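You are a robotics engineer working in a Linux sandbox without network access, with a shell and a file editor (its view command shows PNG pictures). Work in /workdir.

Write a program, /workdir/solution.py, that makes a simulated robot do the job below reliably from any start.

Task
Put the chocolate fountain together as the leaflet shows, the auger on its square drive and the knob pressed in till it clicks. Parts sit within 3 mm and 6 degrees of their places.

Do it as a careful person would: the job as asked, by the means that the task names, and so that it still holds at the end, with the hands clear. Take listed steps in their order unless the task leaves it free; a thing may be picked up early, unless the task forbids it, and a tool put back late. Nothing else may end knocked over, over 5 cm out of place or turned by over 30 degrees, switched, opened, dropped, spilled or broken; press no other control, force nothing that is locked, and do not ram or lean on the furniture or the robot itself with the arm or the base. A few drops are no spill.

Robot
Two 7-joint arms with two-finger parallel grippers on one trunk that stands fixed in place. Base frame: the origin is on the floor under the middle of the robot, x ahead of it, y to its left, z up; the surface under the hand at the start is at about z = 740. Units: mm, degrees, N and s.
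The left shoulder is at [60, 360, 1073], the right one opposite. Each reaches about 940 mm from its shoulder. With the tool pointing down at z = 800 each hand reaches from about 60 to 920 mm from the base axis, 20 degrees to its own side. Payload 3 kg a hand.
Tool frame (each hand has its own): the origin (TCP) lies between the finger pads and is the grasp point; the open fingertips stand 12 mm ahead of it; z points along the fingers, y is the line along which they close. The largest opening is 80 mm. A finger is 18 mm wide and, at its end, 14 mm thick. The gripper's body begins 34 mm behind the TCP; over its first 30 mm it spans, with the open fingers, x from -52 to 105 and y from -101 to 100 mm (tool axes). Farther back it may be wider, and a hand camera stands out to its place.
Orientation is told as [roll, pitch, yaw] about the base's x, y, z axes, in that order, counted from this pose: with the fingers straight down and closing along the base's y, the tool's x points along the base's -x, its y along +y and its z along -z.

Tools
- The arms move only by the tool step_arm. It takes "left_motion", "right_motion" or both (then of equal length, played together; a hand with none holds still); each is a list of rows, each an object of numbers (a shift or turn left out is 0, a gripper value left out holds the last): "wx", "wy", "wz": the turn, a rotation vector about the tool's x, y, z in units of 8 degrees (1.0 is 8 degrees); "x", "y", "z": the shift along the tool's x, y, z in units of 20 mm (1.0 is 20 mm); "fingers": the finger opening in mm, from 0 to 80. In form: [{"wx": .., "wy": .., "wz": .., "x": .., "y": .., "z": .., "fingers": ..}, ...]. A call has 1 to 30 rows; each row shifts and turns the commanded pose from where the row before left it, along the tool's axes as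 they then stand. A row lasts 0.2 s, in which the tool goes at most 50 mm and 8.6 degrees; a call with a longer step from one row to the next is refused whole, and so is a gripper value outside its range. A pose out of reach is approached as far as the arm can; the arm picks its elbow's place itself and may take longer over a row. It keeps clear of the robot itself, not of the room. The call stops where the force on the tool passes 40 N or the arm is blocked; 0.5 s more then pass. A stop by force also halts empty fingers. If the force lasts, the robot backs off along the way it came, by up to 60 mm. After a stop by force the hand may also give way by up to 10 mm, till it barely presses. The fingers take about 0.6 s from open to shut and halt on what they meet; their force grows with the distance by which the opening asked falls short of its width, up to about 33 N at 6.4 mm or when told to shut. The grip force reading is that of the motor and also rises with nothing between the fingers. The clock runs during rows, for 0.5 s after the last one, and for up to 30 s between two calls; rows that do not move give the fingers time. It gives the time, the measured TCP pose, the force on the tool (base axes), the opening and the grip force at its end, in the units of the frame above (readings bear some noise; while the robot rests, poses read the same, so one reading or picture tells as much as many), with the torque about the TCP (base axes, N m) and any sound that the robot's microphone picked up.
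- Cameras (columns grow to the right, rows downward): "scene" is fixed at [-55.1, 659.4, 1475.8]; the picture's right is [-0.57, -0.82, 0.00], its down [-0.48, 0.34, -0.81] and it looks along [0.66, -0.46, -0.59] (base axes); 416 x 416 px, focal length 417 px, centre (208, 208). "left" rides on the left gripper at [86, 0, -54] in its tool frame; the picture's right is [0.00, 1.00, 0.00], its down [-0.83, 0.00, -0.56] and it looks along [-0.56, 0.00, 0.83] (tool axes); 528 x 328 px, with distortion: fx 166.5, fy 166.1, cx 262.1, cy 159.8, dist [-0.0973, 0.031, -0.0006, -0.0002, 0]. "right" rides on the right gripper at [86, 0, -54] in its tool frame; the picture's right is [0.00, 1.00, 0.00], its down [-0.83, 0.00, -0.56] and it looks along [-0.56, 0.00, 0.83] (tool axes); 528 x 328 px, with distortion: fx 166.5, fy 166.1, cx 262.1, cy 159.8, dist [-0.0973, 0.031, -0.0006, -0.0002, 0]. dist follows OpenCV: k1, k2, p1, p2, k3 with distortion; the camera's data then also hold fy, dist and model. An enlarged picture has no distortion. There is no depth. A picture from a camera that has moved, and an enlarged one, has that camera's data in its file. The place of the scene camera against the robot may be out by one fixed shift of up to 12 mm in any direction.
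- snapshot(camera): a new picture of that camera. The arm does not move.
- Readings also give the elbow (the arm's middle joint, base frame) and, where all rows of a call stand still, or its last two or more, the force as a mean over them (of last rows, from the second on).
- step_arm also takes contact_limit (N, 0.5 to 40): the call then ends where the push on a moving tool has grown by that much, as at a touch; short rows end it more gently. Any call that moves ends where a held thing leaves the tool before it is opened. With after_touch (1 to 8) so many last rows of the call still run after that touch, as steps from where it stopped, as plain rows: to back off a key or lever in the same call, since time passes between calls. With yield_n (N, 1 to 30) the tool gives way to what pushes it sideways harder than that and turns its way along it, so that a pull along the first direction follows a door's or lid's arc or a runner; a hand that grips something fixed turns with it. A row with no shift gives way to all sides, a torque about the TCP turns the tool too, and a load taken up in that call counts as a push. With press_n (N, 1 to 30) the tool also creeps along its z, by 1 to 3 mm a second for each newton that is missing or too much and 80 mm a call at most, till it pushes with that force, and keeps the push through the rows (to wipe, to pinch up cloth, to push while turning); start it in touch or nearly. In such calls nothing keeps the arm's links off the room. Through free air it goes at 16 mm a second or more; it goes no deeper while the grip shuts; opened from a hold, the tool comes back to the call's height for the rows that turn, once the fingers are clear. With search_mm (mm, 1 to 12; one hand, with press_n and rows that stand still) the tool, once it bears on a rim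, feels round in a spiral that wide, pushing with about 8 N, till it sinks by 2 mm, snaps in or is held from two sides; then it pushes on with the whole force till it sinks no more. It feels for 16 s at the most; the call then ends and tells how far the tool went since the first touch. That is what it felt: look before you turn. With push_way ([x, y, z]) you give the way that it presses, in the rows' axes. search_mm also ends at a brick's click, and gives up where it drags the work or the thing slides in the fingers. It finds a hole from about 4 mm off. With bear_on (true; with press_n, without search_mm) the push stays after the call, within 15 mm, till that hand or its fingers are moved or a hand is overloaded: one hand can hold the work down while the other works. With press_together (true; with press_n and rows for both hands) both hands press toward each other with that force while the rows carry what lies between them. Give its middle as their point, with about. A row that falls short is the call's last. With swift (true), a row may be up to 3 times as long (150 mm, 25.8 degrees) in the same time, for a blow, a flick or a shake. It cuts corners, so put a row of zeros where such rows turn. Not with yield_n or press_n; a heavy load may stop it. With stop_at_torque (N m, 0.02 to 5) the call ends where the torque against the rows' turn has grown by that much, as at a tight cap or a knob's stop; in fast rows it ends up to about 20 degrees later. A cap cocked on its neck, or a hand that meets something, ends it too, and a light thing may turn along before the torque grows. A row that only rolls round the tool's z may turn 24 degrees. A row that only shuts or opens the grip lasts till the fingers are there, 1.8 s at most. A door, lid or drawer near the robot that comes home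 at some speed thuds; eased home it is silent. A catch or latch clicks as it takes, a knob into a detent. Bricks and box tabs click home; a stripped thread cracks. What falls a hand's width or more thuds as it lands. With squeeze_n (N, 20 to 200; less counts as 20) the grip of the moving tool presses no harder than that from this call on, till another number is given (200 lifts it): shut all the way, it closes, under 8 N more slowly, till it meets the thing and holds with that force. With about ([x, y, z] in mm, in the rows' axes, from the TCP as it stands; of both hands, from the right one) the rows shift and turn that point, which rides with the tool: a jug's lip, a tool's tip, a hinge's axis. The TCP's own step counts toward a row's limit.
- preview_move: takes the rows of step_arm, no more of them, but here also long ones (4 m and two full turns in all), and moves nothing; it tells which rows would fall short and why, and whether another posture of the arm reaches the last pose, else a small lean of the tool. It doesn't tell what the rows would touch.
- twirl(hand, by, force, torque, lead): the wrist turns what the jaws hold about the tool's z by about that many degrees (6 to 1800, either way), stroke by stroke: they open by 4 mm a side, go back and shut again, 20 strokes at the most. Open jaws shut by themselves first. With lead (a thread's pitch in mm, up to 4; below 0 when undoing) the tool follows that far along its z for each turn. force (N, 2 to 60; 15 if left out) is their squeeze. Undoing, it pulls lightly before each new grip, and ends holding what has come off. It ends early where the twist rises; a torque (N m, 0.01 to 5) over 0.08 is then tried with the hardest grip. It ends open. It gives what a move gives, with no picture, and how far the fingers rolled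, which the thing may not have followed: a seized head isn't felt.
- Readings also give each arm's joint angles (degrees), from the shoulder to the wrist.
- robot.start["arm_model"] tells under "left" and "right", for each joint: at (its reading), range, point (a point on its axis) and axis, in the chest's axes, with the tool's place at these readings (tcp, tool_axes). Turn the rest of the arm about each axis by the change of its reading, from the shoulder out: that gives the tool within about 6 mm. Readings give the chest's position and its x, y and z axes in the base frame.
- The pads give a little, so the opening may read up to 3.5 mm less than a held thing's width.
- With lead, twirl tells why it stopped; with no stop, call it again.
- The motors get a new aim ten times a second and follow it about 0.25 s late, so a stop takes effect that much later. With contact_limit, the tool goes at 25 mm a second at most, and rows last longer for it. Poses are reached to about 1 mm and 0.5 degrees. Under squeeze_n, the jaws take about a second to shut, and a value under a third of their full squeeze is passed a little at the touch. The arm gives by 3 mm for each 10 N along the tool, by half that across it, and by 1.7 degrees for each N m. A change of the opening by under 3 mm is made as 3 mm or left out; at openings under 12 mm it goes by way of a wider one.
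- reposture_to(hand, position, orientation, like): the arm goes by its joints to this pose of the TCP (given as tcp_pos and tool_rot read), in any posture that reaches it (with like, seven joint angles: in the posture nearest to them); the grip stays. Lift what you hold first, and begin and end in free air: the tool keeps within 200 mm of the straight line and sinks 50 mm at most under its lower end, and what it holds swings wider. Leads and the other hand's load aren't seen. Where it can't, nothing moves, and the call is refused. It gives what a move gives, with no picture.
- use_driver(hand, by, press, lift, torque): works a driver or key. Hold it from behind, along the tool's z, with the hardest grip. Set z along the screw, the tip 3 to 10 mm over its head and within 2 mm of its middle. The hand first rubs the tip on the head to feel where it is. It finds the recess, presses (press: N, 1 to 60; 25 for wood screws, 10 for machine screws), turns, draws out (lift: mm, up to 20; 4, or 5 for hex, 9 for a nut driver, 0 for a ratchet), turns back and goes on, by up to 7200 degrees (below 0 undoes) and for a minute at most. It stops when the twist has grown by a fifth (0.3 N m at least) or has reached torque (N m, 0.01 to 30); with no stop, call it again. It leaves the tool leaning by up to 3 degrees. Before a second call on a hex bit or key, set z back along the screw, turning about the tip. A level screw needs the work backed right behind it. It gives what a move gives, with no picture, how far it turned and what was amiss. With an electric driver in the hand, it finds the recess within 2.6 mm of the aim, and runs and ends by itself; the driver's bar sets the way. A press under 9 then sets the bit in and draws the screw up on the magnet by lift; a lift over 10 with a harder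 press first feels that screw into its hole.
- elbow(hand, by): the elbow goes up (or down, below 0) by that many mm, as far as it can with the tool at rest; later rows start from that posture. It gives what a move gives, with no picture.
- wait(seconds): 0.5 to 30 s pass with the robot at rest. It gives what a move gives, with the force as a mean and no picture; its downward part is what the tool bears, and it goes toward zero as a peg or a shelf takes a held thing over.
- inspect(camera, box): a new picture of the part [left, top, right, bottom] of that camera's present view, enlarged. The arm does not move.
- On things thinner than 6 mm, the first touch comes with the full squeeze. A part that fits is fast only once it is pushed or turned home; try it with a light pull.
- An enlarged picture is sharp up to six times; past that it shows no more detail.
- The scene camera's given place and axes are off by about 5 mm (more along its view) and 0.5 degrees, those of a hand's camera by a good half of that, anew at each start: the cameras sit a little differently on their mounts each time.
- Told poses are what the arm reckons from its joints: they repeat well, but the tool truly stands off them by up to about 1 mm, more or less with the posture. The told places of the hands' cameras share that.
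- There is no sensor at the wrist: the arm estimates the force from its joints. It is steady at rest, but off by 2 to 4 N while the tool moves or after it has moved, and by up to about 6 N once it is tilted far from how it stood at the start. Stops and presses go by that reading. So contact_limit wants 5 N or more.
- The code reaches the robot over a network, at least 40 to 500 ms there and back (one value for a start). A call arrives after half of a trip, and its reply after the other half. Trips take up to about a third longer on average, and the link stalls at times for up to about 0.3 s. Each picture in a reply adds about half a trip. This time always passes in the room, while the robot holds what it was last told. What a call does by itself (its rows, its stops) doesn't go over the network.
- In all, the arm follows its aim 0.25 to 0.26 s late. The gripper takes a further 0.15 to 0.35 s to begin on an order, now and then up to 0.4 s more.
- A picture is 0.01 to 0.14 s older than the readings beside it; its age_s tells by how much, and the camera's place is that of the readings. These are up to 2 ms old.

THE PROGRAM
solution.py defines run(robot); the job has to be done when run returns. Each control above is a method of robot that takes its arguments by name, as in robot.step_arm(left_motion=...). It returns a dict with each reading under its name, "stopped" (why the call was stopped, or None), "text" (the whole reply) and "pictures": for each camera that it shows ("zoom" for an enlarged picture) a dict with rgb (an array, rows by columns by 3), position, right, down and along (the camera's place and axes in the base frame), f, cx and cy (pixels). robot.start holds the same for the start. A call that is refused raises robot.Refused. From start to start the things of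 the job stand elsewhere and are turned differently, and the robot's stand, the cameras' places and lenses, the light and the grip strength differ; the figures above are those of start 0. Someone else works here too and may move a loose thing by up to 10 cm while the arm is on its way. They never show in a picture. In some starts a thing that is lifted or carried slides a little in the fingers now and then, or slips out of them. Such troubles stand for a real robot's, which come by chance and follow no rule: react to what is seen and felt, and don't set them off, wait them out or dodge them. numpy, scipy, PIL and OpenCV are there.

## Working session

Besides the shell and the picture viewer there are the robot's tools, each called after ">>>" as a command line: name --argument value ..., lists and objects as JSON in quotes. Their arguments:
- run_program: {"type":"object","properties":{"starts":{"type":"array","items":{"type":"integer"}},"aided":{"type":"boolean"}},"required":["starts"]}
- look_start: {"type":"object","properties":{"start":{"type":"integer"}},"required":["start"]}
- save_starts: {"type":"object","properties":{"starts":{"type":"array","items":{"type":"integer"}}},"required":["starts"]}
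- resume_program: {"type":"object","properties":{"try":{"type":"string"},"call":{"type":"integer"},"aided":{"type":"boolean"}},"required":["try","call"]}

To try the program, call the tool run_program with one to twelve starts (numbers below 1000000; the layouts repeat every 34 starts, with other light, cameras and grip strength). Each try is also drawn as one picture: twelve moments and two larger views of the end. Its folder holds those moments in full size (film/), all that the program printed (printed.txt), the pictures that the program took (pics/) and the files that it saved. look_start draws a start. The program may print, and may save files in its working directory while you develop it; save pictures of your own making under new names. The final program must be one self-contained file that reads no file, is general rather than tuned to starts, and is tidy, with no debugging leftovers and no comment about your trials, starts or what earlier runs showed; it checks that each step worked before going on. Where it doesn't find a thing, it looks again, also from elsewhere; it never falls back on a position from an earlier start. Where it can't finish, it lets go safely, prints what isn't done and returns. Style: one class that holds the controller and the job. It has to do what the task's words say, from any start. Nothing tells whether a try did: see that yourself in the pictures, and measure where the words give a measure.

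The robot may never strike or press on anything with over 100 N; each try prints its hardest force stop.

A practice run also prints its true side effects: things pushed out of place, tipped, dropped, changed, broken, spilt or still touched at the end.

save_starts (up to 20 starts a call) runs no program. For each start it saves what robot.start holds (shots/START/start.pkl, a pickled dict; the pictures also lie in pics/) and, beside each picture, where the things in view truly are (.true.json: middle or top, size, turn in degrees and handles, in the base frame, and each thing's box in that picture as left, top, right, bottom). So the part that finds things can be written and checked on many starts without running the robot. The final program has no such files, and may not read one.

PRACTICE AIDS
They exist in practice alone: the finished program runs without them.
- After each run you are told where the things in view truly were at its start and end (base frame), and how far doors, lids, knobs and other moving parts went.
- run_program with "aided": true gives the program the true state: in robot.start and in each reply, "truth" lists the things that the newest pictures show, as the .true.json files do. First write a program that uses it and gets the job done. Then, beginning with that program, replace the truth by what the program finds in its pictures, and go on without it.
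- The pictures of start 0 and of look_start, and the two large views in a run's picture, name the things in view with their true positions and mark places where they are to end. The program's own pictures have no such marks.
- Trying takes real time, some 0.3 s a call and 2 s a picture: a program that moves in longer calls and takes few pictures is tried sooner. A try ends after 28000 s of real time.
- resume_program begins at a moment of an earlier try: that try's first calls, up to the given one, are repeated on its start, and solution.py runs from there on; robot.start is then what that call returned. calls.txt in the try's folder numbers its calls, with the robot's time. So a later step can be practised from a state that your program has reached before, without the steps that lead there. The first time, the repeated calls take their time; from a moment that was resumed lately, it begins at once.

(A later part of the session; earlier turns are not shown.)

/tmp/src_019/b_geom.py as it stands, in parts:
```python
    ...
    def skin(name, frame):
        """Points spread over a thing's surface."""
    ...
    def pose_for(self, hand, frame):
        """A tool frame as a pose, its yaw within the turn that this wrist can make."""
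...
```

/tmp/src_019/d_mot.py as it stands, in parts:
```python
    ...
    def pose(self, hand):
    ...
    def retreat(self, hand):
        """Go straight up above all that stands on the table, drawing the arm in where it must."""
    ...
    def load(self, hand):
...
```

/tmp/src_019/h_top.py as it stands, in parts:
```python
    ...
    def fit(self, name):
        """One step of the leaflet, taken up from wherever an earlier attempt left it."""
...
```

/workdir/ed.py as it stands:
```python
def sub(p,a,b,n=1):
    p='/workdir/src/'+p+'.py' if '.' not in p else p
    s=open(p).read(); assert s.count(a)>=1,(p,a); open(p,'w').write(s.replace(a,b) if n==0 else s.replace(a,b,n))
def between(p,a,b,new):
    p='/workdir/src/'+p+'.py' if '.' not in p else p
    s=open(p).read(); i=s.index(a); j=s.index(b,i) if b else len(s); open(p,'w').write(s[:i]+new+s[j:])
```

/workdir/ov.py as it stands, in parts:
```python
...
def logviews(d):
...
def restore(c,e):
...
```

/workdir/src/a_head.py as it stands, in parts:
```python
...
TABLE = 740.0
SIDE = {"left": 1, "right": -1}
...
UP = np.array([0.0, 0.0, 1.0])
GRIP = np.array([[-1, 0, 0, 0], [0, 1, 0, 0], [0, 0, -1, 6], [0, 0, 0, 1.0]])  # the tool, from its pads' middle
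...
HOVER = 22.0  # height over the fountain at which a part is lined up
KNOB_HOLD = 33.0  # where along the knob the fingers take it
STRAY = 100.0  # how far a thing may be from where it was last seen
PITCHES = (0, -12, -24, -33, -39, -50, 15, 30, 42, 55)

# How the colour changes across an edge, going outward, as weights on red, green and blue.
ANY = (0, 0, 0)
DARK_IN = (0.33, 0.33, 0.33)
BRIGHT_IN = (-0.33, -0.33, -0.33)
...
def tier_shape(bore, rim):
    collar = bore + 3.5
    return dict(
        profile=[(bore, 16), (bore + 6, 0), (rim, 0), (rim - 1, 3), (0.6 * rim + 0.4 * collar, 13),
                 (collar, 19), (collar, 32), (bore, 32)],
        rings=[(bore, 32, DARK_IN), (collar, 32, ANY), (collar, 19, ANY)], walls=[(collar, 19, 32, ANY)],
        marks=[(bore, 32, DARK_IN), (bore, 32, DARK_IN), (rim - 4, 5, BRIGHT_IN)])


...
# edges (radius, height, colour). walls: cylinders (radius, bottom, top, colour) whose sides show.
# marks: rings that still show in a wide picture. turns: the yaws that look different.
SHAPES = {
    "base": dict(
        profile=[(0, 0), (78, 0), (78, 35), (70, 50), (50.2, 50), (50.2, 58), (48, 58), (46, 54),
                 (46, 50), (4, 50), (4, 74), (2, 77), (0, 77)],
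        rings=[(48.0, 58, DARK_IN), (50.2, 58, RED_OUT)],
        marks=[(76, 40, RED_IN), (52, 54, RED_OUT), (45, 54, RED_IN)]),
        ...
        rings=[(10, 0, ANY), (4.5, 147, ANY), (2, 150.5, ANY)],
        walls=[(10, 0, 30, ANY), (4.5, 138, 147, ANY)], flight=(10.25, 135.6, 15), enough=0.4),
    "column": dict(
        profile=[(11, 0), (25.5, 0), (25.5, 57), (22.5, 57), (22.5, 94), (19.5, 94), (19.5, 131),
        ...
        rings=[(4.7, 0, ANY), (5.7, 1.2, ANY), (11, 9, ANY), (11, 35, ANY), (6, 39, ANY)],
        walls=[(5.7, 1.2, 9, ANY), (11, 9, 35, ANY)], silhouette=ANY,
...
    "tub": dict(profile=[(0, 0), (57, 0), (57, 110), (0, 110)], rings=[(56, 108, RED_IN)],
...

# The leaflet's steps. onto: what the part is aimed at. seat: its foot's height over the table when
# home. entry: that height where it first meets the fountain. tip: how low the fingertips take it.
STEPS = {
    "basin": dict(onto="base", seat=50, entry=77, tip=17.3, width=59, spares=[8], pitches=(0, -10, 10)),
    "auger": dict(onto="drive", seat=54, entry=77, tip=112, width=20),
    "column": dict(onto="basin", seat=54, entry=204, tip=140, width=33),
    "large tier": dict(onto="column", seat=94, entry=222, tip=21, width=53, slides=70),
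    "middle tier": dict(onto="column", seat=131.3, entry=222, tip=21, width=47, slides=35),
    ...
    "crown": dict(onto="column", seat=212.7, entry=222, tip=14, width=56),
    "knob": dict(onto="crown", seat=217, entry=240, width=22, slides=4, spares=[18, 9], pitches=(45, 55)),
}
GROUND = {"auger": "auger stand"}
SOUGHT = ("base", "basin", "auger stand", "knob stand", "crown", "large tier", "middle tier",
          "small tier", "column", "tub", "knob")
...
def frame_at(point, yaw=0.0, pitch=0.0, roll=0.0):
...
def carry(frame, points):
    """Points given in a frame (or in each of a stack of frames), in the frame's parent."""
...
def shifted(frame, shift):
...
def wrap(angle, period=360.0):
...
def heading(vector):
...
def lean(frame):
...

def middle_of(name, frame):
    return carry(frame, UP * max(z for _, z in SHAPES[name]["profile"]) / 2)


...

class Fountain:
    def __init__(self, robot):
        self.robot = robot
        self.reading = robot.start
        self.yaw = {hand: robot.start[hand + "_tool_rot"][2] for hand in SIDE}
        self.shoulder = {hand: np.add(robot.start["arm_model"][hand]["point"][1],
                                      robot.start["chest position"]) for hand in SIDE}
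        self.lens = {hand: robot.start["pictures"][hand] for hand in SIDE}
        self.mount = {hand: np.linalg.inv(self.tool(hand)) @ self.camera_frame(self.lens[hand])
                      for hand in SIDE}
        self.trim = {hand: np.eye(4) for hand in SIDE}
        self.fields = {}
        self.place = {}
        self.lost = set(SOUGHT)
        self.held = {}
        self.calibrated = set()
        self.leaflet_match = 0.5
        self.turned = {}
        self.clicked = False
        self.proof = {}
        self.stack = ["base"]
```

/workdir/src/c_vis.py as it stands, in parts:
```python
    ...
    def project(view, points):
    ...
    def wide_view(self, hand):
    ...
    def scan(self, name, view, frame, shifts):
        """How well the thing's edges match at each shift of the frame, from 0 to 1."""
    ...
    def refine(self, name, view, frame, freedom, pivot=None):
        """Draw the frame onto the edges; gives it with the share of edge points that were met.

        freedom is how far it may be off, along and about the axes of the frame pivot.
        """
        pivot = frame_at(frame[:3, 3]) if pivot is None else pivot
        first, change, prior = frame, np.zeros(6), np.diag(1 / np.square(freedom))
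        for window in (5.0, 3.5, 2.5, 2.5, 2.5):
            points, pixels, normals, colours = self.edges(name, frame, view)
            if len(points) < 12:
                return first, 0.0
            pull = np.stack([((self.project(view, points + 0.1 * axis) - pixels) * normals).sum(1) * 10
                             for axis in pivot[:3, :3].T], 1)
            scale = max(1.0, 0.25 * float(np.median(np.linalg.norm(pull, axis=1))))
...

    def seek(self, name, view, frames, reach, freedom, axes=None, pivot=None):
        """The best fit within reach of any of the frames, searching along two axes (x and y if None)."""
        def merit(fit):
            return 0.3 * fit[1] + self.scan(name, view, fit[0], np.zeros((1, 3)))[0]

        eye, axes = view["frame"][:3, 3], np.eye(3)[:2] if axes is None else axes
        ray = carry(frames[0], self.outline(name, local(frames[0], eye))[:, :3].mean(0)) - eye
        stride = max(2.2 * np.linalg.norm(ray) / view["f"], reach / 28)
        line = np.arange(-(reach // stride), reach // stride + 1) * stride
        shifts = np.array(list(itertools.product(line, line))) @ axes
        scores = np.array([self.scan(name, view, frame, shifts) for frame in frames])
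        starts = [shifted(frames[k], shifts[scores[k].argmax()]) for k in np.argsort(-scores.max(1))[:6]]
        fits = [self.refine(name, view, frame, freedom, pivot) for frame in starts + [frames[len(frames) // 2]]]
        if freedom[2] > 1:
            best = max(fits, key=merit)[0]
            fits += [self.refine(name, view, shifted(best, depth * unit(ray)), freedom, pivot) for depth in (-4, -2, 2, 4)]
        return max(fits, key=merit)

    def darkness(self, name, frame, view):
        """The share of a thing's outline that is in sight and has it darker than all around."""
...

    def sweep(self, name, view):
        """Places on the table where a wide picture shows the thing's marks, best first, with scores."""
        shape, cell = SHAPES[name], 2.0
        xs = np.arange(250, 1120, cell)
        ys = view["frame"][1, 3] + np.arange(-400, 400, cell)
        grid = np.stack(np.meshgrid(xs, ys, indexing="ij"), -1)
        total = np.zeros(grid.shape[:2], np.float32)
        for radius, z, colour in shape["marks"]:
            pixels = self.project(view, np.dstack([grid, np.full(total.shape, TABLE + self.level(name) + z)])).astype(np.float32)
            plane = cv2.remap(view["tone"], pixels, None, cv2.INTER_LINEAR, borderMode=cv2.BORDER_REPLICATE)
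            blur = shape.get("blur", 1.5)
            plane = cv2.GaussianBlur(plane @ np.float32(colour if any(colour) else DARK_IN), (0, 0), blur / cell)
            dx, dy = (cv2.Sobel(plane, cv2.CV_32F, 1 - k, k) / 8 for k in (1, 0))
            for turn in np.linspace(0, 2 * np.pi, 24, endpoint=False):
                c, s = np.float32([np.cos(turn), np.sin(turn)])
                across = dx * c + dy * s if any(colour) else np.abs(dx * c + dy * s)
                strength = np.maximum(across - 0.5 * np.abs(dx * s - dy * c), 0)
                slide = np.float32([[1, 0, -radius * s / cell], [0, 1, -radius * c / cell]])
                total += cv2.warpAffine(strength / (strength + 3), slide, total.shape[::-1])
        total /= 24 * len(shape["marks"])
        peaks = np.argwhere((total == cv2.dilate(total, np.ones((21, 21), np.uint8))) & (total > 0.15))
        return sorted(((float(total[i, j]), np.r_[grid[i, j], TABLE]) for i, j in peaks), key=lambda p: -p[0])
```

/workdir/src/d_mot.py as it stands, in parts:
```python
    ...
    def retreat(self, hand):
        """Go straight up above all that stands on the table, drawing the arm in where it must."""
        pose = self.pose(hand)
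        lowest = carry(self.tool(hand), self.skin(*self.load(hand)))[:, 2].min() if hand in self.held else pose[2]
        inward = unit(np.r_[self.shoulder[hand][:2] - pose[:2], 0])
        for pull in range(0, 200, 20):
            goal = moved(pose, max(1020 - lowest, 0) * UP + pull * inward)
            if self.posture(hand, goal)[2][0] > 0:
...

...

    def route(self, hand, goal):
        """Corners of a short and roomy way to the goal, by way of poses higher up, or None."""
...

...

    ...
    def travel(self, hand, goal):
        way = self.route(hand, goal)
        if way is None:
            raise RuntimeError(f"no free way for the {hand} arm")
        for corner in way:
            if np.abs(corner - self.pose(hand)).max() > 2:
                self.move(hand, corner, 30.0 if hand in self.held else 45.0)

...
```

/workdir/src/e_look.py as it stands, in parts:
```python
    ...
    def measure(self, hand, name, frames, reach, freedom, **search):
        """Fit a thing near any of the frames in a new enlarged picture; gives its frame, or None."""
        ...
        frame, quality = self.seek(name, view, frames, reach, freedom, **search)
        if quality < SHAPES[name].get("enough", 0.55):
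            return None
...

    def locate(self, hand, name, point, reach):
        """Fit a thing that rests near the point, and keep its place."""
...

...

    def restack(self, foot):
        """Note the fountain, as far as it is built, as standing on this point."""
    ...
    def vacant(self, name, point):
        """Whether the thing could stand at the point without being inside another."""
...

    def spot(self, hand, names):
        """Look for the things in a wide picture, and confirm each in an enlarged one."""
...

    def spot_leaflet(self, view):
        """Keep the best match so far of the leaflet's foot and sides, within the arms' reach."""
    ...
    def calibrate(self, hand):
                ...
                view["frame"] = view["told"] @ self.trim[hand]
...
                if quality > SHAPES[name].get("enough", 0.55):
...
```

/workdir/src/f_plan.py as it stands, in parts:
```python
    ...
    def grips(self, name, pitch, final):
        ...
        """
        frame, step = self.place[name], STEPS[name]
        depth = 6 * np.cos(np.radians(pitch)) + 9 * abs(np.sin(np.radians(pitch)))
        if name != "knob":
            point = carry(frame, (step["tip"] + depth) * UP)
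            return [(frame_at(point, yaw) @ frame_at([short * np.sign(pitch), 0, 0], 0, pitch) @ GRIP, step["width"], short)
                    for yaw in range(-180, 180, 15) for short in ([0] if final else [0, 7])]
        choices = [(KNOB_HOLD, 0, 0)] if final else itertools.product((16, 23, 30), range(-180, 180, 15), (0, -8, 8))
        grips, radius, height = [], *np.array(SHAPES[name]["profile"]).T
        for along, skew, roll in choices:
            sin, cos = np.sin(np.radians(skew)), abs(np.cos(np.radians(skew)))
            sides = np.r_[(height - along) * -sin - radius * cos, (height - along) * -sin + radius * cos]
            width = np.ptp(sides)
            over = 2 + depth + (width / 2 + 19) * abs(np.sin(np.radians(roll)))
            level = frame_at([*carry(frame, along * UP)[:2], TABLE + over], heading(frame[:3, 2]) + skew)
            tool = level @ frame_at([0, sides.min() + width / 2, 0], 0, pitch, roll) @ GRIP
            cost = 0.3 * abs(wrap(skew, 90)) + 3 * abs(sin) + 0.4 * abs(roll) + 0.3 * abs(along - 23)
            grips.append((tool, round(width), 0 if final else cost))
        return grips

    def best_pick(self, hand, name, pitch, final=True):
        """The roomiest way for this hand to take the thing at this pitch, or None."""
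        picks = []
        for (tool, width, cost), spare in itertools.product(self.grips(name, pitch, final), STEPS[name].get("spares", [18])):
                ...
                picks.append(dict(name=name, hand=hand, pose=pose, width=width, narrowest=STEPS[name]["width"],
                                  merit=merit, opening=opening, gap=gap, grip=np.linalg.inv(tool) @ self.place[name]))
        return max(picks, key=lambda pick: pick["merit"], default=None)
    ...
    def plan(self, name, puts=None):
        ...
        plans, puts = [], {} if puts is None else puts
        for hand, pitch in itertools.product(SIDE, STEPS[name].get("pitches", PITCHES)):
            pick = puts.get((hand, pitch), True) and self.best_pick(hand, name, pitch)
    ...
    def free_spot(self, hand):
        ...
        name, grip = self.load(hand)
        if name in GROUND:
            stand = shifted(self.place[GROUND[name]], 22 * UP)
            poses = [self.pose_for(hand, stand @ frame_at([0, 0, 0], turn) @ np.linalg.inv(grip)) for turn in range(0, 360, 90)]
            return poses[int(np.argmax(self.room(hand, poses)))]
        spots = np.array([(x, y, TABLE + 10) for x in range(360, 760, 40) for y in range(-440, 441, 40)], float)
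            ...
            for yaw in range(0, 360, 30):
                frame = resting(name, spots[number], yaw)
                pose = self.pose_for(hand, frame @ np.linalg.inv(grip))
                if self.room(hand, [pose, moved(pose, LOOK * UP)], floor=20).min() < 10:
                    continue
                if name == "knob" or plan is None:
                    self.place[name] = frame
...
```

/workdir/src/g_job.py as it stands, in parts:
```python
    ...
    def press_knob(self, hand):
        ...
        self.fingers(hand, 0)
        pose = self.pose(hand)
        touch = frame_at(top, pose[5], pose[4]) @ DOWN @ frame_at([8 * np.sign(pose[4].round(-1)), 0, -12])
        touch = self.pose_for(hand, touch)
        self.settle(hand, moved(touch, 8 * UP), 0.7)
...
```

```bash
cd /workdir && python3 ov.py runs/020_start46 2 1.5 102 108 112 126; cp /tmp/m.png /tmp/m1.png; grep -E 'seek middle' runs/020_start41/log.txt | cut -c1-150 | head -12; grep -B1 -A8 -m1 'fit middle' runs/020_start41/log.txt | cut -c1-150
```

```text
  #10 seek middle tier l q0.23 [720.7 219.6 737.2] lean 0.0 yaw -0.0 d [  4.7 -12.9  -2.8] truth d[-83.3 449.6  -2.8] yaw -12.0 tilt 0 0.2s
  #11 seek middle tier l q0.63 [874.3 -27.7 738.5] lean 0.0 yaw -0.0 d [ 12.3 -10.2  -1.5] truth d[ 70.3 202.3  -1.5] yaw -12.0 tilt 0 0.1s
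  #88 seek middle tier l q0.70 [873.8 -31.7 740. ] lean 0.0 yaw -0.0 d [-0.5 -4.  -0. ] truth d[ 69.8 198.3  -0. ] yaw -12.0 tilt 0 0.0s
  #184 seek middle tier r q0.28 [878.1 -30.6 736.5] lean 0.0 yaw -0.0 d [ 4.3  1.1 -3.5] truth d[ 74.1 199.4  -3.5] yaw -12.0 tilt 0 0.1s
  #186 seek middle tier r q0.23 [848.9 -43.6 739. ] lean 0.0 yaw -0.0 d [ 0.9 -5.4 -1. ] truth d[ 44.9 186.4  -1. ] yaw -12.0 tilt 0 0.1s
  #187 seek middle tier r q0.12 [800.   83.9 740.2] lean 0.0 yaw -0.0 d [-0.   0.1  0.2] truth d[ -4.  313.9   0.2] yaw -12.0 tilt 0 0.2s
  #191 seek middle tier l q0.82 [875.8 -33.  737.2] lean 0.0 yaw 0.0 d [-2.2  1.  -2.8] truth d[ 71.8 197.   -2.8] yaw -12.0 tilt 0 0.2s
  #194 seek middle tier r q0.28 [876.5 -31.2 737.3] lean 0.0 yaw -0.0 d [ 0.7  1.9 -2.7] truth d[ 72.5 198.8  -2.7] yaw -12.0 tilt 0 0.1s
  #196 seek middle tier r q0.23 [847.9 -43.9 739.7] lean 0.0 yaw 0.0 d [-0.1 -6.  -0.3] truth d[ 43.9 186.1  -0.3] yaw -12.0 tilt 0 0.1s
  #197 seek middle tier r q0.10 [802.3  86.  738.9] lean 0.0 yaw 0.0 d [ 0.3  2.  -1.1] truth d[ -1.7 316.   -1.1] yaw -12.0 tilt 0 0.2s
  #201 seek middle tier l q0.79 [876.3 -33.  737. ] lean 0.0 yaw 0.0 d [ 16.3 -11.8  -3. ] truth d[ 72.3 197.   -3. ] yaw -12.0 tilt 0 0.2s
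  #204 seek middle tier r q0.28 [877.7 -30.8 736.6] lean 0.0 yaw -0.0 d [ 1.4  2.3 -3.4] truth d[ 73.7 199.2  -3.4] yaw -12.0 tilt 0 0.1s
  #179 seek large tier l q0.70 [645.9  40.4 834. ] lean 0.8 yaw 14.9 d [ 0.5 -0.7 -0.3] truth d[1.  0.7 0. ] yaw -85.0 tilt 0 0.2s
>> fit middle tier
>> park left
   #180 t243 l n4 [ 548.6   93.2 1021.6] [  0.    0.  -29.7] F [-0.7  0.   0.2] w 80.0  
   #181 t246 l n11 [ 341.3  470.1 1080.4] [ 0.  -0.1 -0.3] F [-0.5  0.3  1.6] w 80.0  
   #182 t249 r n15 [768.4 -73.6 885.4] [ 0.   0.1 15.2] F [ 0.1 -0.7  0.1] w 79.7  
   #183 t251 r n6 [870.5 -32.7 841.1] [ -0.1 -32.8  15.1] F [ 0.3 -1.2 -0.9] w 79.7  
  #184 seek middle tier r q0.28 [878.1 -30.6 736.5] lean 0.0 yaw -0.0 d [ 4.3  1.1 -3.5] truth d[ 74.1 199.4  -3.5] yaw -12.0 tilt 0 0.1s
>> find_again right middle tier
  #186 seek middle tier r q0.23 [848.9 -43.6 739. ] lean 0.0 yaw -0.0 d [ 0.9 -5.4 -1. ] truth d[ 44.9 186.4  -1. ] yaw -12.0 tilt 0 0.1s
```

View /tmp/m1.png

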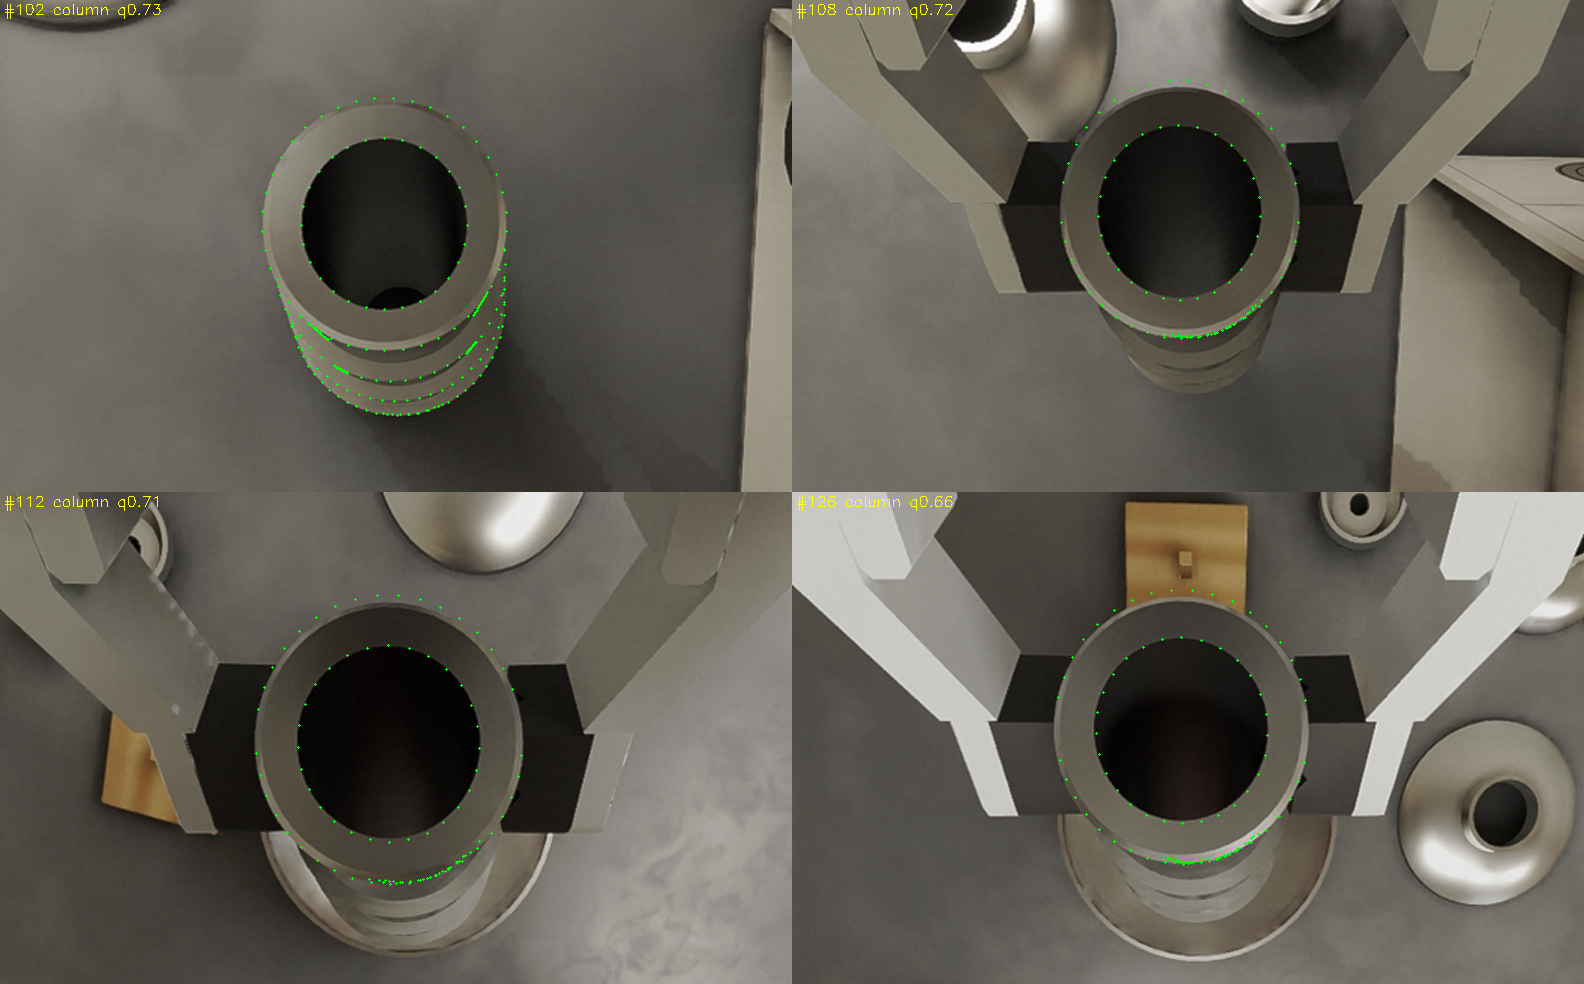

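```bash
cd /workdir && grep -E 'seek small' runs/020_start41/log.txt | cut -c1-150 | head -5; cat > t_id.py <<'E'
from t_refit import *
from multiprocessing import Pool
T=['large tier','middle tier','small tier']; DIM={'large tier':(23,68),'middle tier':(20,56),'small tier':(17,44)}
def job(a):
    d,var=a; c=ctl(0); out=[]; L=logviews(d)
    for n,(b,r) in DIM.items():
        s=tier_shape(b,r); s['rings']=s['rings'][:3]
        if var=='rim': s['rings']=s['rings']+[(r,0.5,ANY)]
        if var=='rim2': s['rings']=s['rings']+[(r-.5,1.5,ANY)]
        if var=='rimb': s['rings']=s['rings']+[(r,0.5,BRIGHT_IN)]
        SHAPES[n]=s
    first={}
    for e in L['log']:
        if e['name'] in T and e['truth'] and e['name'] not in first: first[e['name']]=np.array(e['truth']['centre'])
    seen=0
    for e in L['log']:
        if e['name'] not in T or e['held'] or not e['file'] or e['reach']!=16 or e['n']>100: continue
        m=e['frames'][0][:3,3]; who=[n for n in first if np.abs(first[n]-m)[:2].max()<17]
        if not who: continue
        v=restore(c,e); c.place={k:f for k,f in c.place.items() if k not in T}; r={}
        for n in T:
            F,q=c.seek(n,v,e['frames'],16,e['freedom']); r[n]=(q,c.scan(n,v,F,np.zeros((1,3)))[0])
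        o=max((r[n] for n in T if n!=who[0]),key=lambda x:x[0]*.3+x[1]); out.append((*r[who[0]],*o,f"{d[5:8]}_{d.split('start')[1]}#{e['n']}"))
    return out
if __name__=='__main__':
    D=sorted(glob.glob('runs/016*')+glob.glob('runs/019*')+glob.glob('runs/020*'))
    for var in ('old','rim','rim2','rimb'):
        R=sum(Pool(2).map(job,[(d,var) for d in D]),[]); A=np.array([r[:4] for r in R]); mq=A[:,0]-A[:,2]; mm=.3*mq+A[:,1]-A[:,3]
        print(var,len(A),'true q',A[:,0].mean().round(2),np.sort(A[:,0])[:3],'other q',A[:,2].mean().round(2),np.sort(A[:,2])[-3:],'margin q',np.sort(mq)[:3],'merit',np.sort(mm)[:3],R[mm.argmin()][4])
E
OMP_NUM_THREADS=1 python3 t_id.py
```

```text
  #12 seek small tier l q0.33 [ 547.2 -145.7  739.9] lean 0.0 yaw 0.0 d [-0.8 -0.2 -0.1] truth d[-324.8 -115.7   -0.1] yaw 68.0 tilt 0 0.1s
  #13 seek small tier l q0.26 [718.4 231.9 737. ] lean 0.0 yaw 0.0 d [ 4.4 11.4 -3. ] truth d[-153.6  261.9   -3. ] yaw 68.0 tilt 0 0.1s
  #19 seek small tier r q0.40 [ 794.4 -226.5  746.7] lean 0.0 yaw 0.0 d [-5.6  1.1  6.7] truth d[ -77.6 -196.5    6.7] yaw 68.0 tilt 0 0.1s
  #20 seek small tier r q0.00 [ 863.1 -322.3  737.2] lean 0.0 yaw 0.0 d [ -6.9 -10.7  -2.8] truth d[  -8.9 -292.3   -2.8] yaw 68.0 tilt 0 0.0s
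  #25 seek small tier r q0.41 [ 795.8 -234.9  744.6] lean 0.0 yaw 0.0 d [-4.2 -1.5  4.6] truth d[ -76.2 -204.9    4.6] yaw 68.0 tilt 0 0.1s
old 70 true q 0.91 [0.79 0.8  0.81] other q 0.45 [0.63 0.63 0.65] margin q [0.18 0.19 0.21] merit [0.13 0.14 0.15] 019_6#7
rim 70 true q 0.82 [0.68 0.71 0.71] other q 0.34 [0.46 0.53 0.61] margin q [0.15 0.27 0.3 ] merit [0.17 0.18 0.24] 020_45#9
rim2 70 true q 0.79 [0.59 0.66 0.68] other q 0.33 [0.46 0.52 0.58] margin q [0.21 0.29 0.32] merit [0.23 0.27 0.28] 020_41#61
rimb 70 true q 0.74 [0.57 0.6  0.63] other q 0.33 [0.46 0.52 0.6 ] margin q [0.14 0.23 0.27] merit [0.16 0.21 0.22] 020_41#61
```

```bash
cd /workdir && sed -i "s/ or e\['n'\]>100: continue/ or (e['n']>100 and not d.endswith('41')): continue/; s/for var in ('old','rim','rim2','rimb')/for var in ('old','rim')/" t_id.py && OMP_NUM_THREADS=1 python3 t_id.py; OMP_NUM_THREADS=1 python3 t_all.py 020 0.2 | cut -c1-260; python3 - <<'E'
from ed import *
sub('a_head','rings=[(bore, 32, DARK_IN), (collar, 32, ANY), (collar, 19, ANY)], walls','rings=[(bore, 32, DARK_IN), (collar, 32, ANY), (collar, 19, ANY), (rim, 0.5, ANY)],\n        walls')
E
OMP_NUM_THREADS=1 python3 t_all.py 020 0.2 | grep -E '^(large|middle|small)' | cut -c1-260
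```

```text
old 136 true q 0.89 [0.   0.   0.22] other q 0.48 [0.85 0.89 0.9 ] margin q [-0.84 -0.62 -0.5 ] merit [-0.8  -0.71 -0.49] 020_41#531
rim 136 true q 0.81 [0.57 0.65 0.68] other q 0.33 [0.51 0.53 0.61] margin q [0.15 0.25 0.27] merit [0.17 0.18 0.24] 020_45#9
zf 0.2
base  | T12 q0.90/0.77 xy1.31/2.5 z0.6/1.5 l0.0 020_35#69T q0.77 e2.5
basin  | T26 q0.89/0.79 xy0.79/2.2 z0.2/0.9 l0.0 | H24 q0.88/0.78 xy0.77/1.5 z0.5/1.1 l0.6 | C37 q0.89/0.60 xy0.80/2.4 z-0.1/2.9 l0.3 020_44#117C q0.93 e2.4
auger  | T12 q0.76/0.64 xy0.91/1.6 z0.0/0.2 l0.0 | H24 q0.78/0.55 xy1.22/2.8 z0.4/1.8 l1.2 | C12 q0.77/0.72 xy0.80/2.4 z0.5/1.5 l0.4 020_45#132H q0.75 e2.8 020_45#138C q0.72 e2.4
column  | T26 q0.82/0.70 xy1.08/2.4 z0.2/1.4 l0.0 | H28 q0.77/0.65 xy2.61/15.3 z0.4/2.6 l9.8 | C52 q0.87/0.76 xy0.74/1.6 z0.5/1.9 l0.4 020_44#59T q0.70 e2.4 020_46#108H q0.72 e14.5 020_46#112H q0.71 e14.2 020_46#122H q0.65 e9.7 020_46#126H q0.66 e15.3
large   | T23 q0.86/0.71 xy0.84/1.8 z0.2/0.8 l0.0 | H22 q0.79/0.59 xy0.79/2.0 z0.4/1.1 l0.7 | C11 q0.77/0.69 xy0.83/2.2 z0.1/1.3 l1.0
middle  | T25 q0.92/0.84 xy1.26/3.3 z0.1/1.0 l0.0 | H21 q0.92/0.82 xy0.89/1.7 z0.4/1.3 l0.4 | C10 q0.74/0.67 xy0.89/1.7 z0.3/1.3 l0.3 020_44#44T q0.92 e2.9 020_45#81T q0.92 e3.3 020_47#45T q0.94 e2.6
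small   | T25 q0.91/0.82 xy0.99/3.2 z0.1/0.9 l0.0 | H21 q0.79/0.63 xy0.79/1.8 z0.5/1.2 l0.8 | C10 q0.77/0.70 xy0.77/1.7 z0.1/0.9 l0.5 020_45#81T q0.94 e3.2
crown  | T26 q0.91/0.82 xy0.97/1.8 z0.6/1.3 l0.0 | H20 q0.89/0.69 xy0.69/1.5 z0.4/1.1 l0.7 | C20 q0.91/0.86 xy0.84/1.3 z0.6/1.0 l0.4
knob  | T38 q0.71/0.53 xy1.13/2.1 z-0.0/0.1 l0.0 | H21 q0.87/0.73 xy0.76/1.6 z-0.2/1.5 l1.8 | C20 q0.93/0.84 xy0.97/1.9 z-1.4/2.5 l2.1 020_42#221T q0.57 e1.4 020_44#59T q0.53 e1.9 020_45#81T q0.57 e1.6 020_47#218T q0.56 e1.0
large   | T23 q0.81/0.62 xy0.83/1.8 z0.2/1.2 l0.0 | H22 q0.78/0.57 xy0.83/2.1 z0.5/1.5 l0.9 | C11 q0.75/0.67 xy0.82/2.2 z0.3/1.5 l1.0 020_36#143H q0.58 e1.0 020_39#131H q0.57 e0.7
middle  | T25 q0.82/0.73 xy1.27/3.3 z0.1/0.8 l0.0 | H21 q0.92/0.81 xy0.90/1.8 z0.5/1.4 l0.5 | C10 q0.74/0.67 xy0.89/1.7 z0.3/2.2 l1.4 020_44#44T q0.80 e2.9 020_45#81T q0.74 e3.3 020_47#45T q0.74 e2.6
small   | T25 q0.81/0.69 xy1.00/3.2 z0.2/1.1 l0.0 | H21 q0.78/0.64 xy0.78/1.7 z0.4/1.1 l0.8 | C10 q0.74/0.67 xy0.72/1.6 z0.5/1.5 l1.2 020_45#81T q0.82 e3.2
```

```bash
cd /workdir && cp -r src /tmp/src_020 && python3 - <<'E'
from ed import *
# ---- head
sub('a_head','KNOB_HOLD = 33.0  # where along the knob the fingers take it\n','')
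sub('a_head','''# marks: rings that still show in a wide picture. turns: the yaws that look different.''',
'''# flight: a helix (radius, top, lead). marks: rings that still show in a wide picture. turns: the
# yaws that look different. enough: the share of its edges that a fit has to meet.''')
sub('a_head','flight=(10.25, 135.6, 15), enough=0.4),','flight=(10.25, 135.6, 15),\n        turns=range(0, 360, 90), enough=0.4),')
sub('a_head','marks=[(13, 11, DARK_IN)], blur=2.5, turns=range(0, 360, 6)),','enough=0.45),')
sub('a_head','silhouette=ANY,\n        enough=0.45),','silhouette=ANY, enough=0.45),')
sub('a_head','''# The leaflet's steps.''','''# Parts on their sides. axis: its height at the middle and its slope. marks: the sides, so long.
# hold: where along it the fingers take it. shifts: the places, skews and rolls of other grips.
ACROSS = [*range(-6, 7, 2), *range(174, 187, 2)]
LYING = {
    "knob": dict(axis=(11, 0), marks=[(13, 11, DARK_IN)], blur=2.5, turns=range(0, 360, 6), hold=33,
                 shifts=((16, 23, 30), range(-180, 180, 15), (0, -8, 8))),
    "auger": dict(axis=(10, 0), marks=[(9, 10, BRIGHT_IN)], blur=2.5, length=130, turns=ACROSS, hold=122,
                  shifts=((15, 50, 85, 122), (0, 180), (0, -8, 8))),
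    "column": dict(axis=(23.2, 4.6), marks=[(22, 23, ANY)], blur=3, length=150, turns=ACROSS, hold=149,
                   shifts=((45, 75, 112), (0, 180), (0, -8, 8))),
}

# The leaflet's steps.''')
sub('a_head','tip=112, width=20),','tip=112, width=20, pitches=PITCHES[:-2]),')
sub('a_head','tip=140, width=33),','tip=140, width=33, pitches=PITCHES[:-2]),')
sub('a_head','spares=[18, 9], pitches=(45, 55)),','spares=[18, 9]),')
sub('a_head','GROUND = {"auger": "auger stand"}\n','TIERS = ("large tier", "middle tier", "small tier")\n')
sub('a_head','PITCHES = (0, -12, -24, -33, -39, -50, 15, 30, 42, 55)\n','PITCHES = (0, -12, -24, -33, -39, -50, 15, 30, 42, 55)\nRIGHTING = (45, 55)  # pitches from which the wrist can stand a lying part up\n')
between('a_head','def middle_of(','class Fountain','''def height_of(name):
    return max(z for _, z in SHAPES[name]["profile"])


def middle_of(name, frame):
    return carry(frame, UP * height_of(name) / 2)


def lies(frame):
    return lean(frame) > 45


def yaw_of(frame):
    """How a thing is turned; if it lies, the way its foot points."""
    return heading(-frame[:3, 2] if lies(frame) else frame[:3, 0])


def resting(name, point, yaw, lying=False):
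    """A thing's frame on the table, with its middle over the point."""
    if not lying:
        return frame_at([point[0], point[1], TABLE], yaw)
    height, slope = LYING[name]["axis"]
    return frame_at([point[0], point[1], TABLE + height], yaw, -90 - slope) @ frame_at(-height_of(name) / 2 * UP)


def spun(frame, turn):
    """The frame turned about its own z."""
    return frame @ frame_at([0, 0, 0], turn)


''')
# ---- vision
sub('c_vis','''        freedom is how far it may be off, along and about the axes of the frame pivot.
        """
        pivot = frame_at(frame[:3, 3]) if pivot is None else pivot''','''        freedom is how far it may be off, along and about its own axes or those of the frame pivot.
        """
        pivot = frame if pivot is None else pivot''')
between('c_vis','    def seek(','        eye, axes','''    def seek(self, name, view, frames, reach, freedom, axes=None, pivot=None, stiffness=0.0):
        """The best fit within reach of any of the frames, searching along two axes (x and y if None).

        stiffness is what each degree counts against a fit that leans from the middle one of the frames.
        """
        def merit(fit):
            match = self.scan(name, view, fit[0], np.zeros((1, 3)))[0]
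            return match + 0.3 * fit[1] - stiffness * lean(np.linalg.inv(frames[len(frames) // 2]) @ fit[0])

''')
sub('c_vis','if freedom[2] > 1:','if min(freedom[:3]) > 1:')
between('c_vis','    def sweep(',None,'''    def sweep(self, name, view, lying):
        """Frames on the table at which a wide picture shows the thing's marks, best first."""
        shape, cell = (LYING if lying else SHAPES)[name], 2.0
        length = shape.get("length", 0)
        yaws = range(0, 180, 6) if length else [0]
        axes = np.arange(250, 1120, cell), view["frame"][1, 3] + np.arange(-400, 400, cell)
        grid = np.stack(np.meshgrid(*axes, indexing="ij"), -1)
        size = grid.shape[:2]
        total = np.zeros((len(yaws), *size), np.float32)
        for radius, z, colour in shape.get("marks", ()):
            pixels = self.project(view, np.dstack([grid, np.full(size, TABLE + self.level(name) + z)]))
            plane = cv2.remap(view["tone"], np.float32(pixels), None, cv2.INTER_LINEAR, borderMode=cv2.BORDER_REPLICATE)
            plane = plane @ np.float32(colour if any(colour) else DARK_IN)
            plane = cv2.GaussianBlur(plane, (0, 0), shape.get("blur", 1.5) / cell)
            dx, dy = (cv2.Sobel(plane, cv2.CV_32F, 1 - k, k) / 8 for k in (1, 0))
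            for (layer, yaw), step in itertools.product(zip(total, yaws), range(24)):
                turn = np.radians(yaw + 90 + 180 * step if length else 15 * step)
                c, s = np.float32([np.cos(turn), np.sin(turn)])
                across = dx * c + dy * s if any(colour) else np.abs(dx * c + dy * s)
                strength = np.maximum(across - 0.5 * np.abs(dx * s - dy * c), 0)
                x, y = (radius * np.array([c, s]) + length * (step / 23 - 0.5) * np.array([-s, c])) / cell
                layer += cv2.warpAffine(strength / (strength + 3), np.float32([[1, 0, -y], [0, 1, -x]]), size[::-1])
        best = total.max(0) / (24 * len(shape.get("marks", [0])))
        peaks = np.argwhere((best == cv2.dilate(best, np.ones((21, 21), np.uint8))) & (best > 0.3))
        return [shifted(resting(name, grid[i, j], yaws[total[:, i, j].argmax()], lying), self.level(name) * UP)
                for i, j in sorted(peaks, key=lambda peak: -best[tuple(peak)])]

''')
# ---- looking
sub('e_look','SHAPES[name].get("enough", 0.55)','SHAPES[name].get("enough", 0.5)',0)
between('e_look','    def locate(','    def restack(','''    def locate(self, hand, name, guess, reach):
        """Fit a thing that rests near the frame guess, and keep its place; gives whether it is there."""
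        if lies(guess):
            point, rolls = middle_of(name, guess), range(0, 360, 45) if "flight" in SHAPES[name] else [0]
            frames = [spun(resting(name, point, yaw_of(guess) + turn, True), roll)
                      for turn in LYING[name]["turns"] for roll in rolls]
        else:
            frames = [spun(guess, turn) for turn in SHAPES[name].get("turns", [0])]
        frame = self.measure(hand, name, frames, reach, self.freedom(hand, name, guess))
        if frame is None or not self.genuine(hand, name, frame):
            return False
        self.keep(name, frame)
        return True

    def freedom(self, hand, name, frame):
        """How far a resting thing may be off along and about its own axes."""
        depth = 5 if hand not in self.calibrated else 0.2 if name == "knob" else 1.2
        if lies(frame):
            return [depth, 4, 4, 10, 0.01, 20 if name == "auger" else 0.01]
        return [4, 4, depth, 0.01, 0.01, 10 if SHAPES[name].get("square") else 0.01]

    def genuine(self, hand, name, frame):
        """Whether a fit is the thing itself: the knob must be dark, a tier of no other size."""
        view = self.proof[name]
        if name == "knob":
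            return self.darkness(name, frame, view) > (0.65 if self.astray(name) else 0.35)
        if name in TIERS and self.astray(name):
            freedom = self.freedom(hand, name, frame)
            return name == max(TIERS, key=lambda tier: self.seek(tier, view, [frame], 12, freedom)[1])
        return True

    def relocate(self, hand, name, reach):
        """Measure a part again, and what it stands on; what isn't there counts as lost."""
        for thing in self.pile(name):
            if not self.locate(hand, thing, self.place[thing], reach):
                self.lost.add(thing)
                raise RuntimeError(f"the {thing} isn't where it was")

    def pile(self, name):
        """A loose part, after the stand that it is on, if any."""
        on_stand = name == "auger" and name in self.place and name not in self.stack and not lies(self.place[name])
        return ["auger stand", name] if on_stand else [name]

    def keep(self, name, frame):
        """Note where a thing rests, and what stands on it or under it."""
        self.lost -= set(self.stack) if name in self.stack else {name}
        if name in self.stack:
            self.restack(frame[:3, 3] - self.level(name) * UP)
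        elif name == "knob" or name in LYING and lies(frame):
            flat = resting(name, middle_of(name, frame), heading(-frame[:3, 2]), True)
            self.place[name] = spun(flat, heading((np.linalg.inv(flat) @ frame)[:3, 0]))
        elif name == "auger":
            stand = shifted(self.place["auger stand"], STAND * UP)
            self.place[name] = spun(stand, 90 * round((yaw_of(frame) - yaw_of(stand)) / 90))
        else:
            self.place[name] = resting(name, frame[:3, 3], heading(frame[:3, 0]))
            if name == "auger stand" and (name in self.pile("auger") or not self.calibrated):
                self.keep("auger", self.place.get("auger", frame))

    def astray(self, name):
        """Whether the thing, or what it stands on, has to be found again."""
        return bool(self.lost & set(self.stack if name in self.stack else self.pile(name)))

''')
sub('a_head','STRAY = 100.0','STAND = 22.0  # height of the auger\'s foot on its stand\nSTRAY = 100.0')
between('e_look','    def spot(','    def spot_leaflet(','''    def guesses(self, name, view):
        """Where a wide picture suggests the thing, standing or lying, each with the reach of a search."""
        if name == "auger":
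            yield shifted(self.place["auger stand"], STAND * UP), 5
        for lying in (False, True) if name == "knob" or name in LYING and self.calibrated else (False,):
            frames = [frame for frame in self.sweep(name, view, lying)
                      if abs(frame[1, 3] - view["frame"][1, 3]) < 290 and self.vacant(name, middle_of(name, frame))]
            for frame in frames[:4 if lying else 2]:
                yield frame, 35 if lying and "length" in LYING[name] else 16

    def spot(self, hand, names):
        """Look for the things in a wide picture, and confirm each in an enlarged one."""
        view = self.wide_view(hand)
        if not self.calibrated:
            self.spot_leaflet(view)
        for name in names:
            any(self.locate(hand, name, *guess) for guess in self.guesses(name, view))

''')
sub('e_look','frame, quality = self.seek(name, view, [self.place[name]], 10, [4, 4, 0.2, 0.01, 0.01, 3])',
 'guess = self.place[name]\n                frame, quality = self.seek(name, view, [guess], 10, self.freedom(hand, name, guess))')
# ---- moves
sub('d_mot','''        way = self.route(hand, goal)
        if way is None:
''','''        way = self.route(hand, goal)
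        if way is None:
            self.retreat(hand)
            way = self.route(hand, goal)
        if way is None:
''')
sub('d_mot','''        pose = self.pose(hand)
        lowest = carry(self.tool(hand), self.skin(*self.load(hand)))[:, 2].min() if hand in self.held else pose[2]
''','''        pose = self.pose(hand)
''')
sub('d_mot','max(1020 - lowest, 0)','max(1020 - self.lowest(hand), 0)')
sub('d_mot','''    def route(''','''    def lowest(self, hand):
        """The height of the load's lowest point, or else of the grasp point."""
        points = self.skin(*self.load(hand)) if hand in self.held else np.zeros((1, 3))
        return carry(self.tool(hand), points)[:, 2].min()

    def route(''')
# ---- planning
between('f_plan','        frame, step = self.place[name], STEPS[name]','    def best_pick(','''        frame, step = self.place[name], STEPS[name]
        depth = 6 * np.cos(np.radians(pitch)) + 9 * abs(np.sin(np.radians(pitch)))
        if not lies(frame):
            point = carry(frame, (step["tip"] + depth) * UP)
            return [(frame_at(point, yaw) @ frame_at([short * np.sign(pitch), 0, 0], 0, pitch) @ GRIP, step["width"], short)
                    for yaw in range(-180, 180, 15) for short in ([0] if final else [0, 7])]
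        grips, shape, places = [], SHAPES[name], LYING[name]["shifts"][0]
        radius, height = np.array(shape.get("hull", shape["profile"])).T
        choices = [(LYING[name]["hold"], 0, 0)] if final else itertools.product(*LYING[name]["shifts"])
        for along, skew, roll in choices:
            sin, cos = np.sin(np.radians(skew)), abs(np.cos(np.radians(skew)))
            near = height > along - 17 if "length" in LYING[name] and name != "auger" else height >= 0
            sides = np.r_[(along - height) * sin - radius * cos, (along - height) * sin + radius * cos][np.r_[near, near]]
            width, centre = np.ptp(sides), carry(frame, along * UP)
            over = max(2 + depth + (width / 2 + 19) * abs(np.sin(np.radians(roll))), centre[2] - TABLE)
            level = frame_at([*centre[:2], TABLE + over], heading(frame[:3, 2]) + skew)
            tool = level @ frame_at([0, sides.min() + width / 2, 0], 0, pitch, roll) @ GRIP
            cost = 0.3 * abs(wrap(skew, 90)) + 3 * abs(sin) + 0.4 * abs(roll) + 0.3 * abs(along - np.mean(places))
            grips.append((tool, round(width), 0 if final else cost))
        return grips

''')
sub('f_plan','''        for hand, pitch in itertools.product(SIDE, STEPS[name].get("pitches", PITCHES)):''','''        pitches = RIGHTING if lies(self.place[name]) else STEPS[name].get("pitches", PITCHES)
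        for hand, pitch in itertools.product(SIDE, pitches):''')
sub('f_plan',', opening=opening, gap=gap, grip',', opening=opening, grip')
sub('f_plan','''        if name in GROUND:
            stand = shifted(self.place[GROUND[name]], 22 * UP)
            poses = [self.pose_for(hand, stand @ frame_at([0, 0, 0], turn) @ np.linalg.inv(grip)) for turn in range(0, 360, 90)]
''','''        lying = self.held[hand]["lay"]
        if name == "auger" and not lying:
            stand = shifted(self.place["auger stand"], STAND * UP)
            poses = [self.pose_for(hand, spun(stand, turn) @ np.linalg.inv(grip)) for turn in range(0, 360, 90)]
''')
sub('f_plan','''                frame = resting(name, spots[number], yaw)
''','''                frame = spun(resting(name, spots[number], yaw, lying), self.held[hand]["roll"] * lying)
''')
sub('f_plan','if name == "knob" or plan is None:','if lying or plan is None:')
E
sed -n '/def grips/,/return grips/p' src/f_plan.py | head -5
```

```text
    def grips(self, name, pitch, final):
        """Tool frames that take the thing at this pitch, each with the thing's width and a cost.

        Only a final grip has to serve for putting the thing on.
        """
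```

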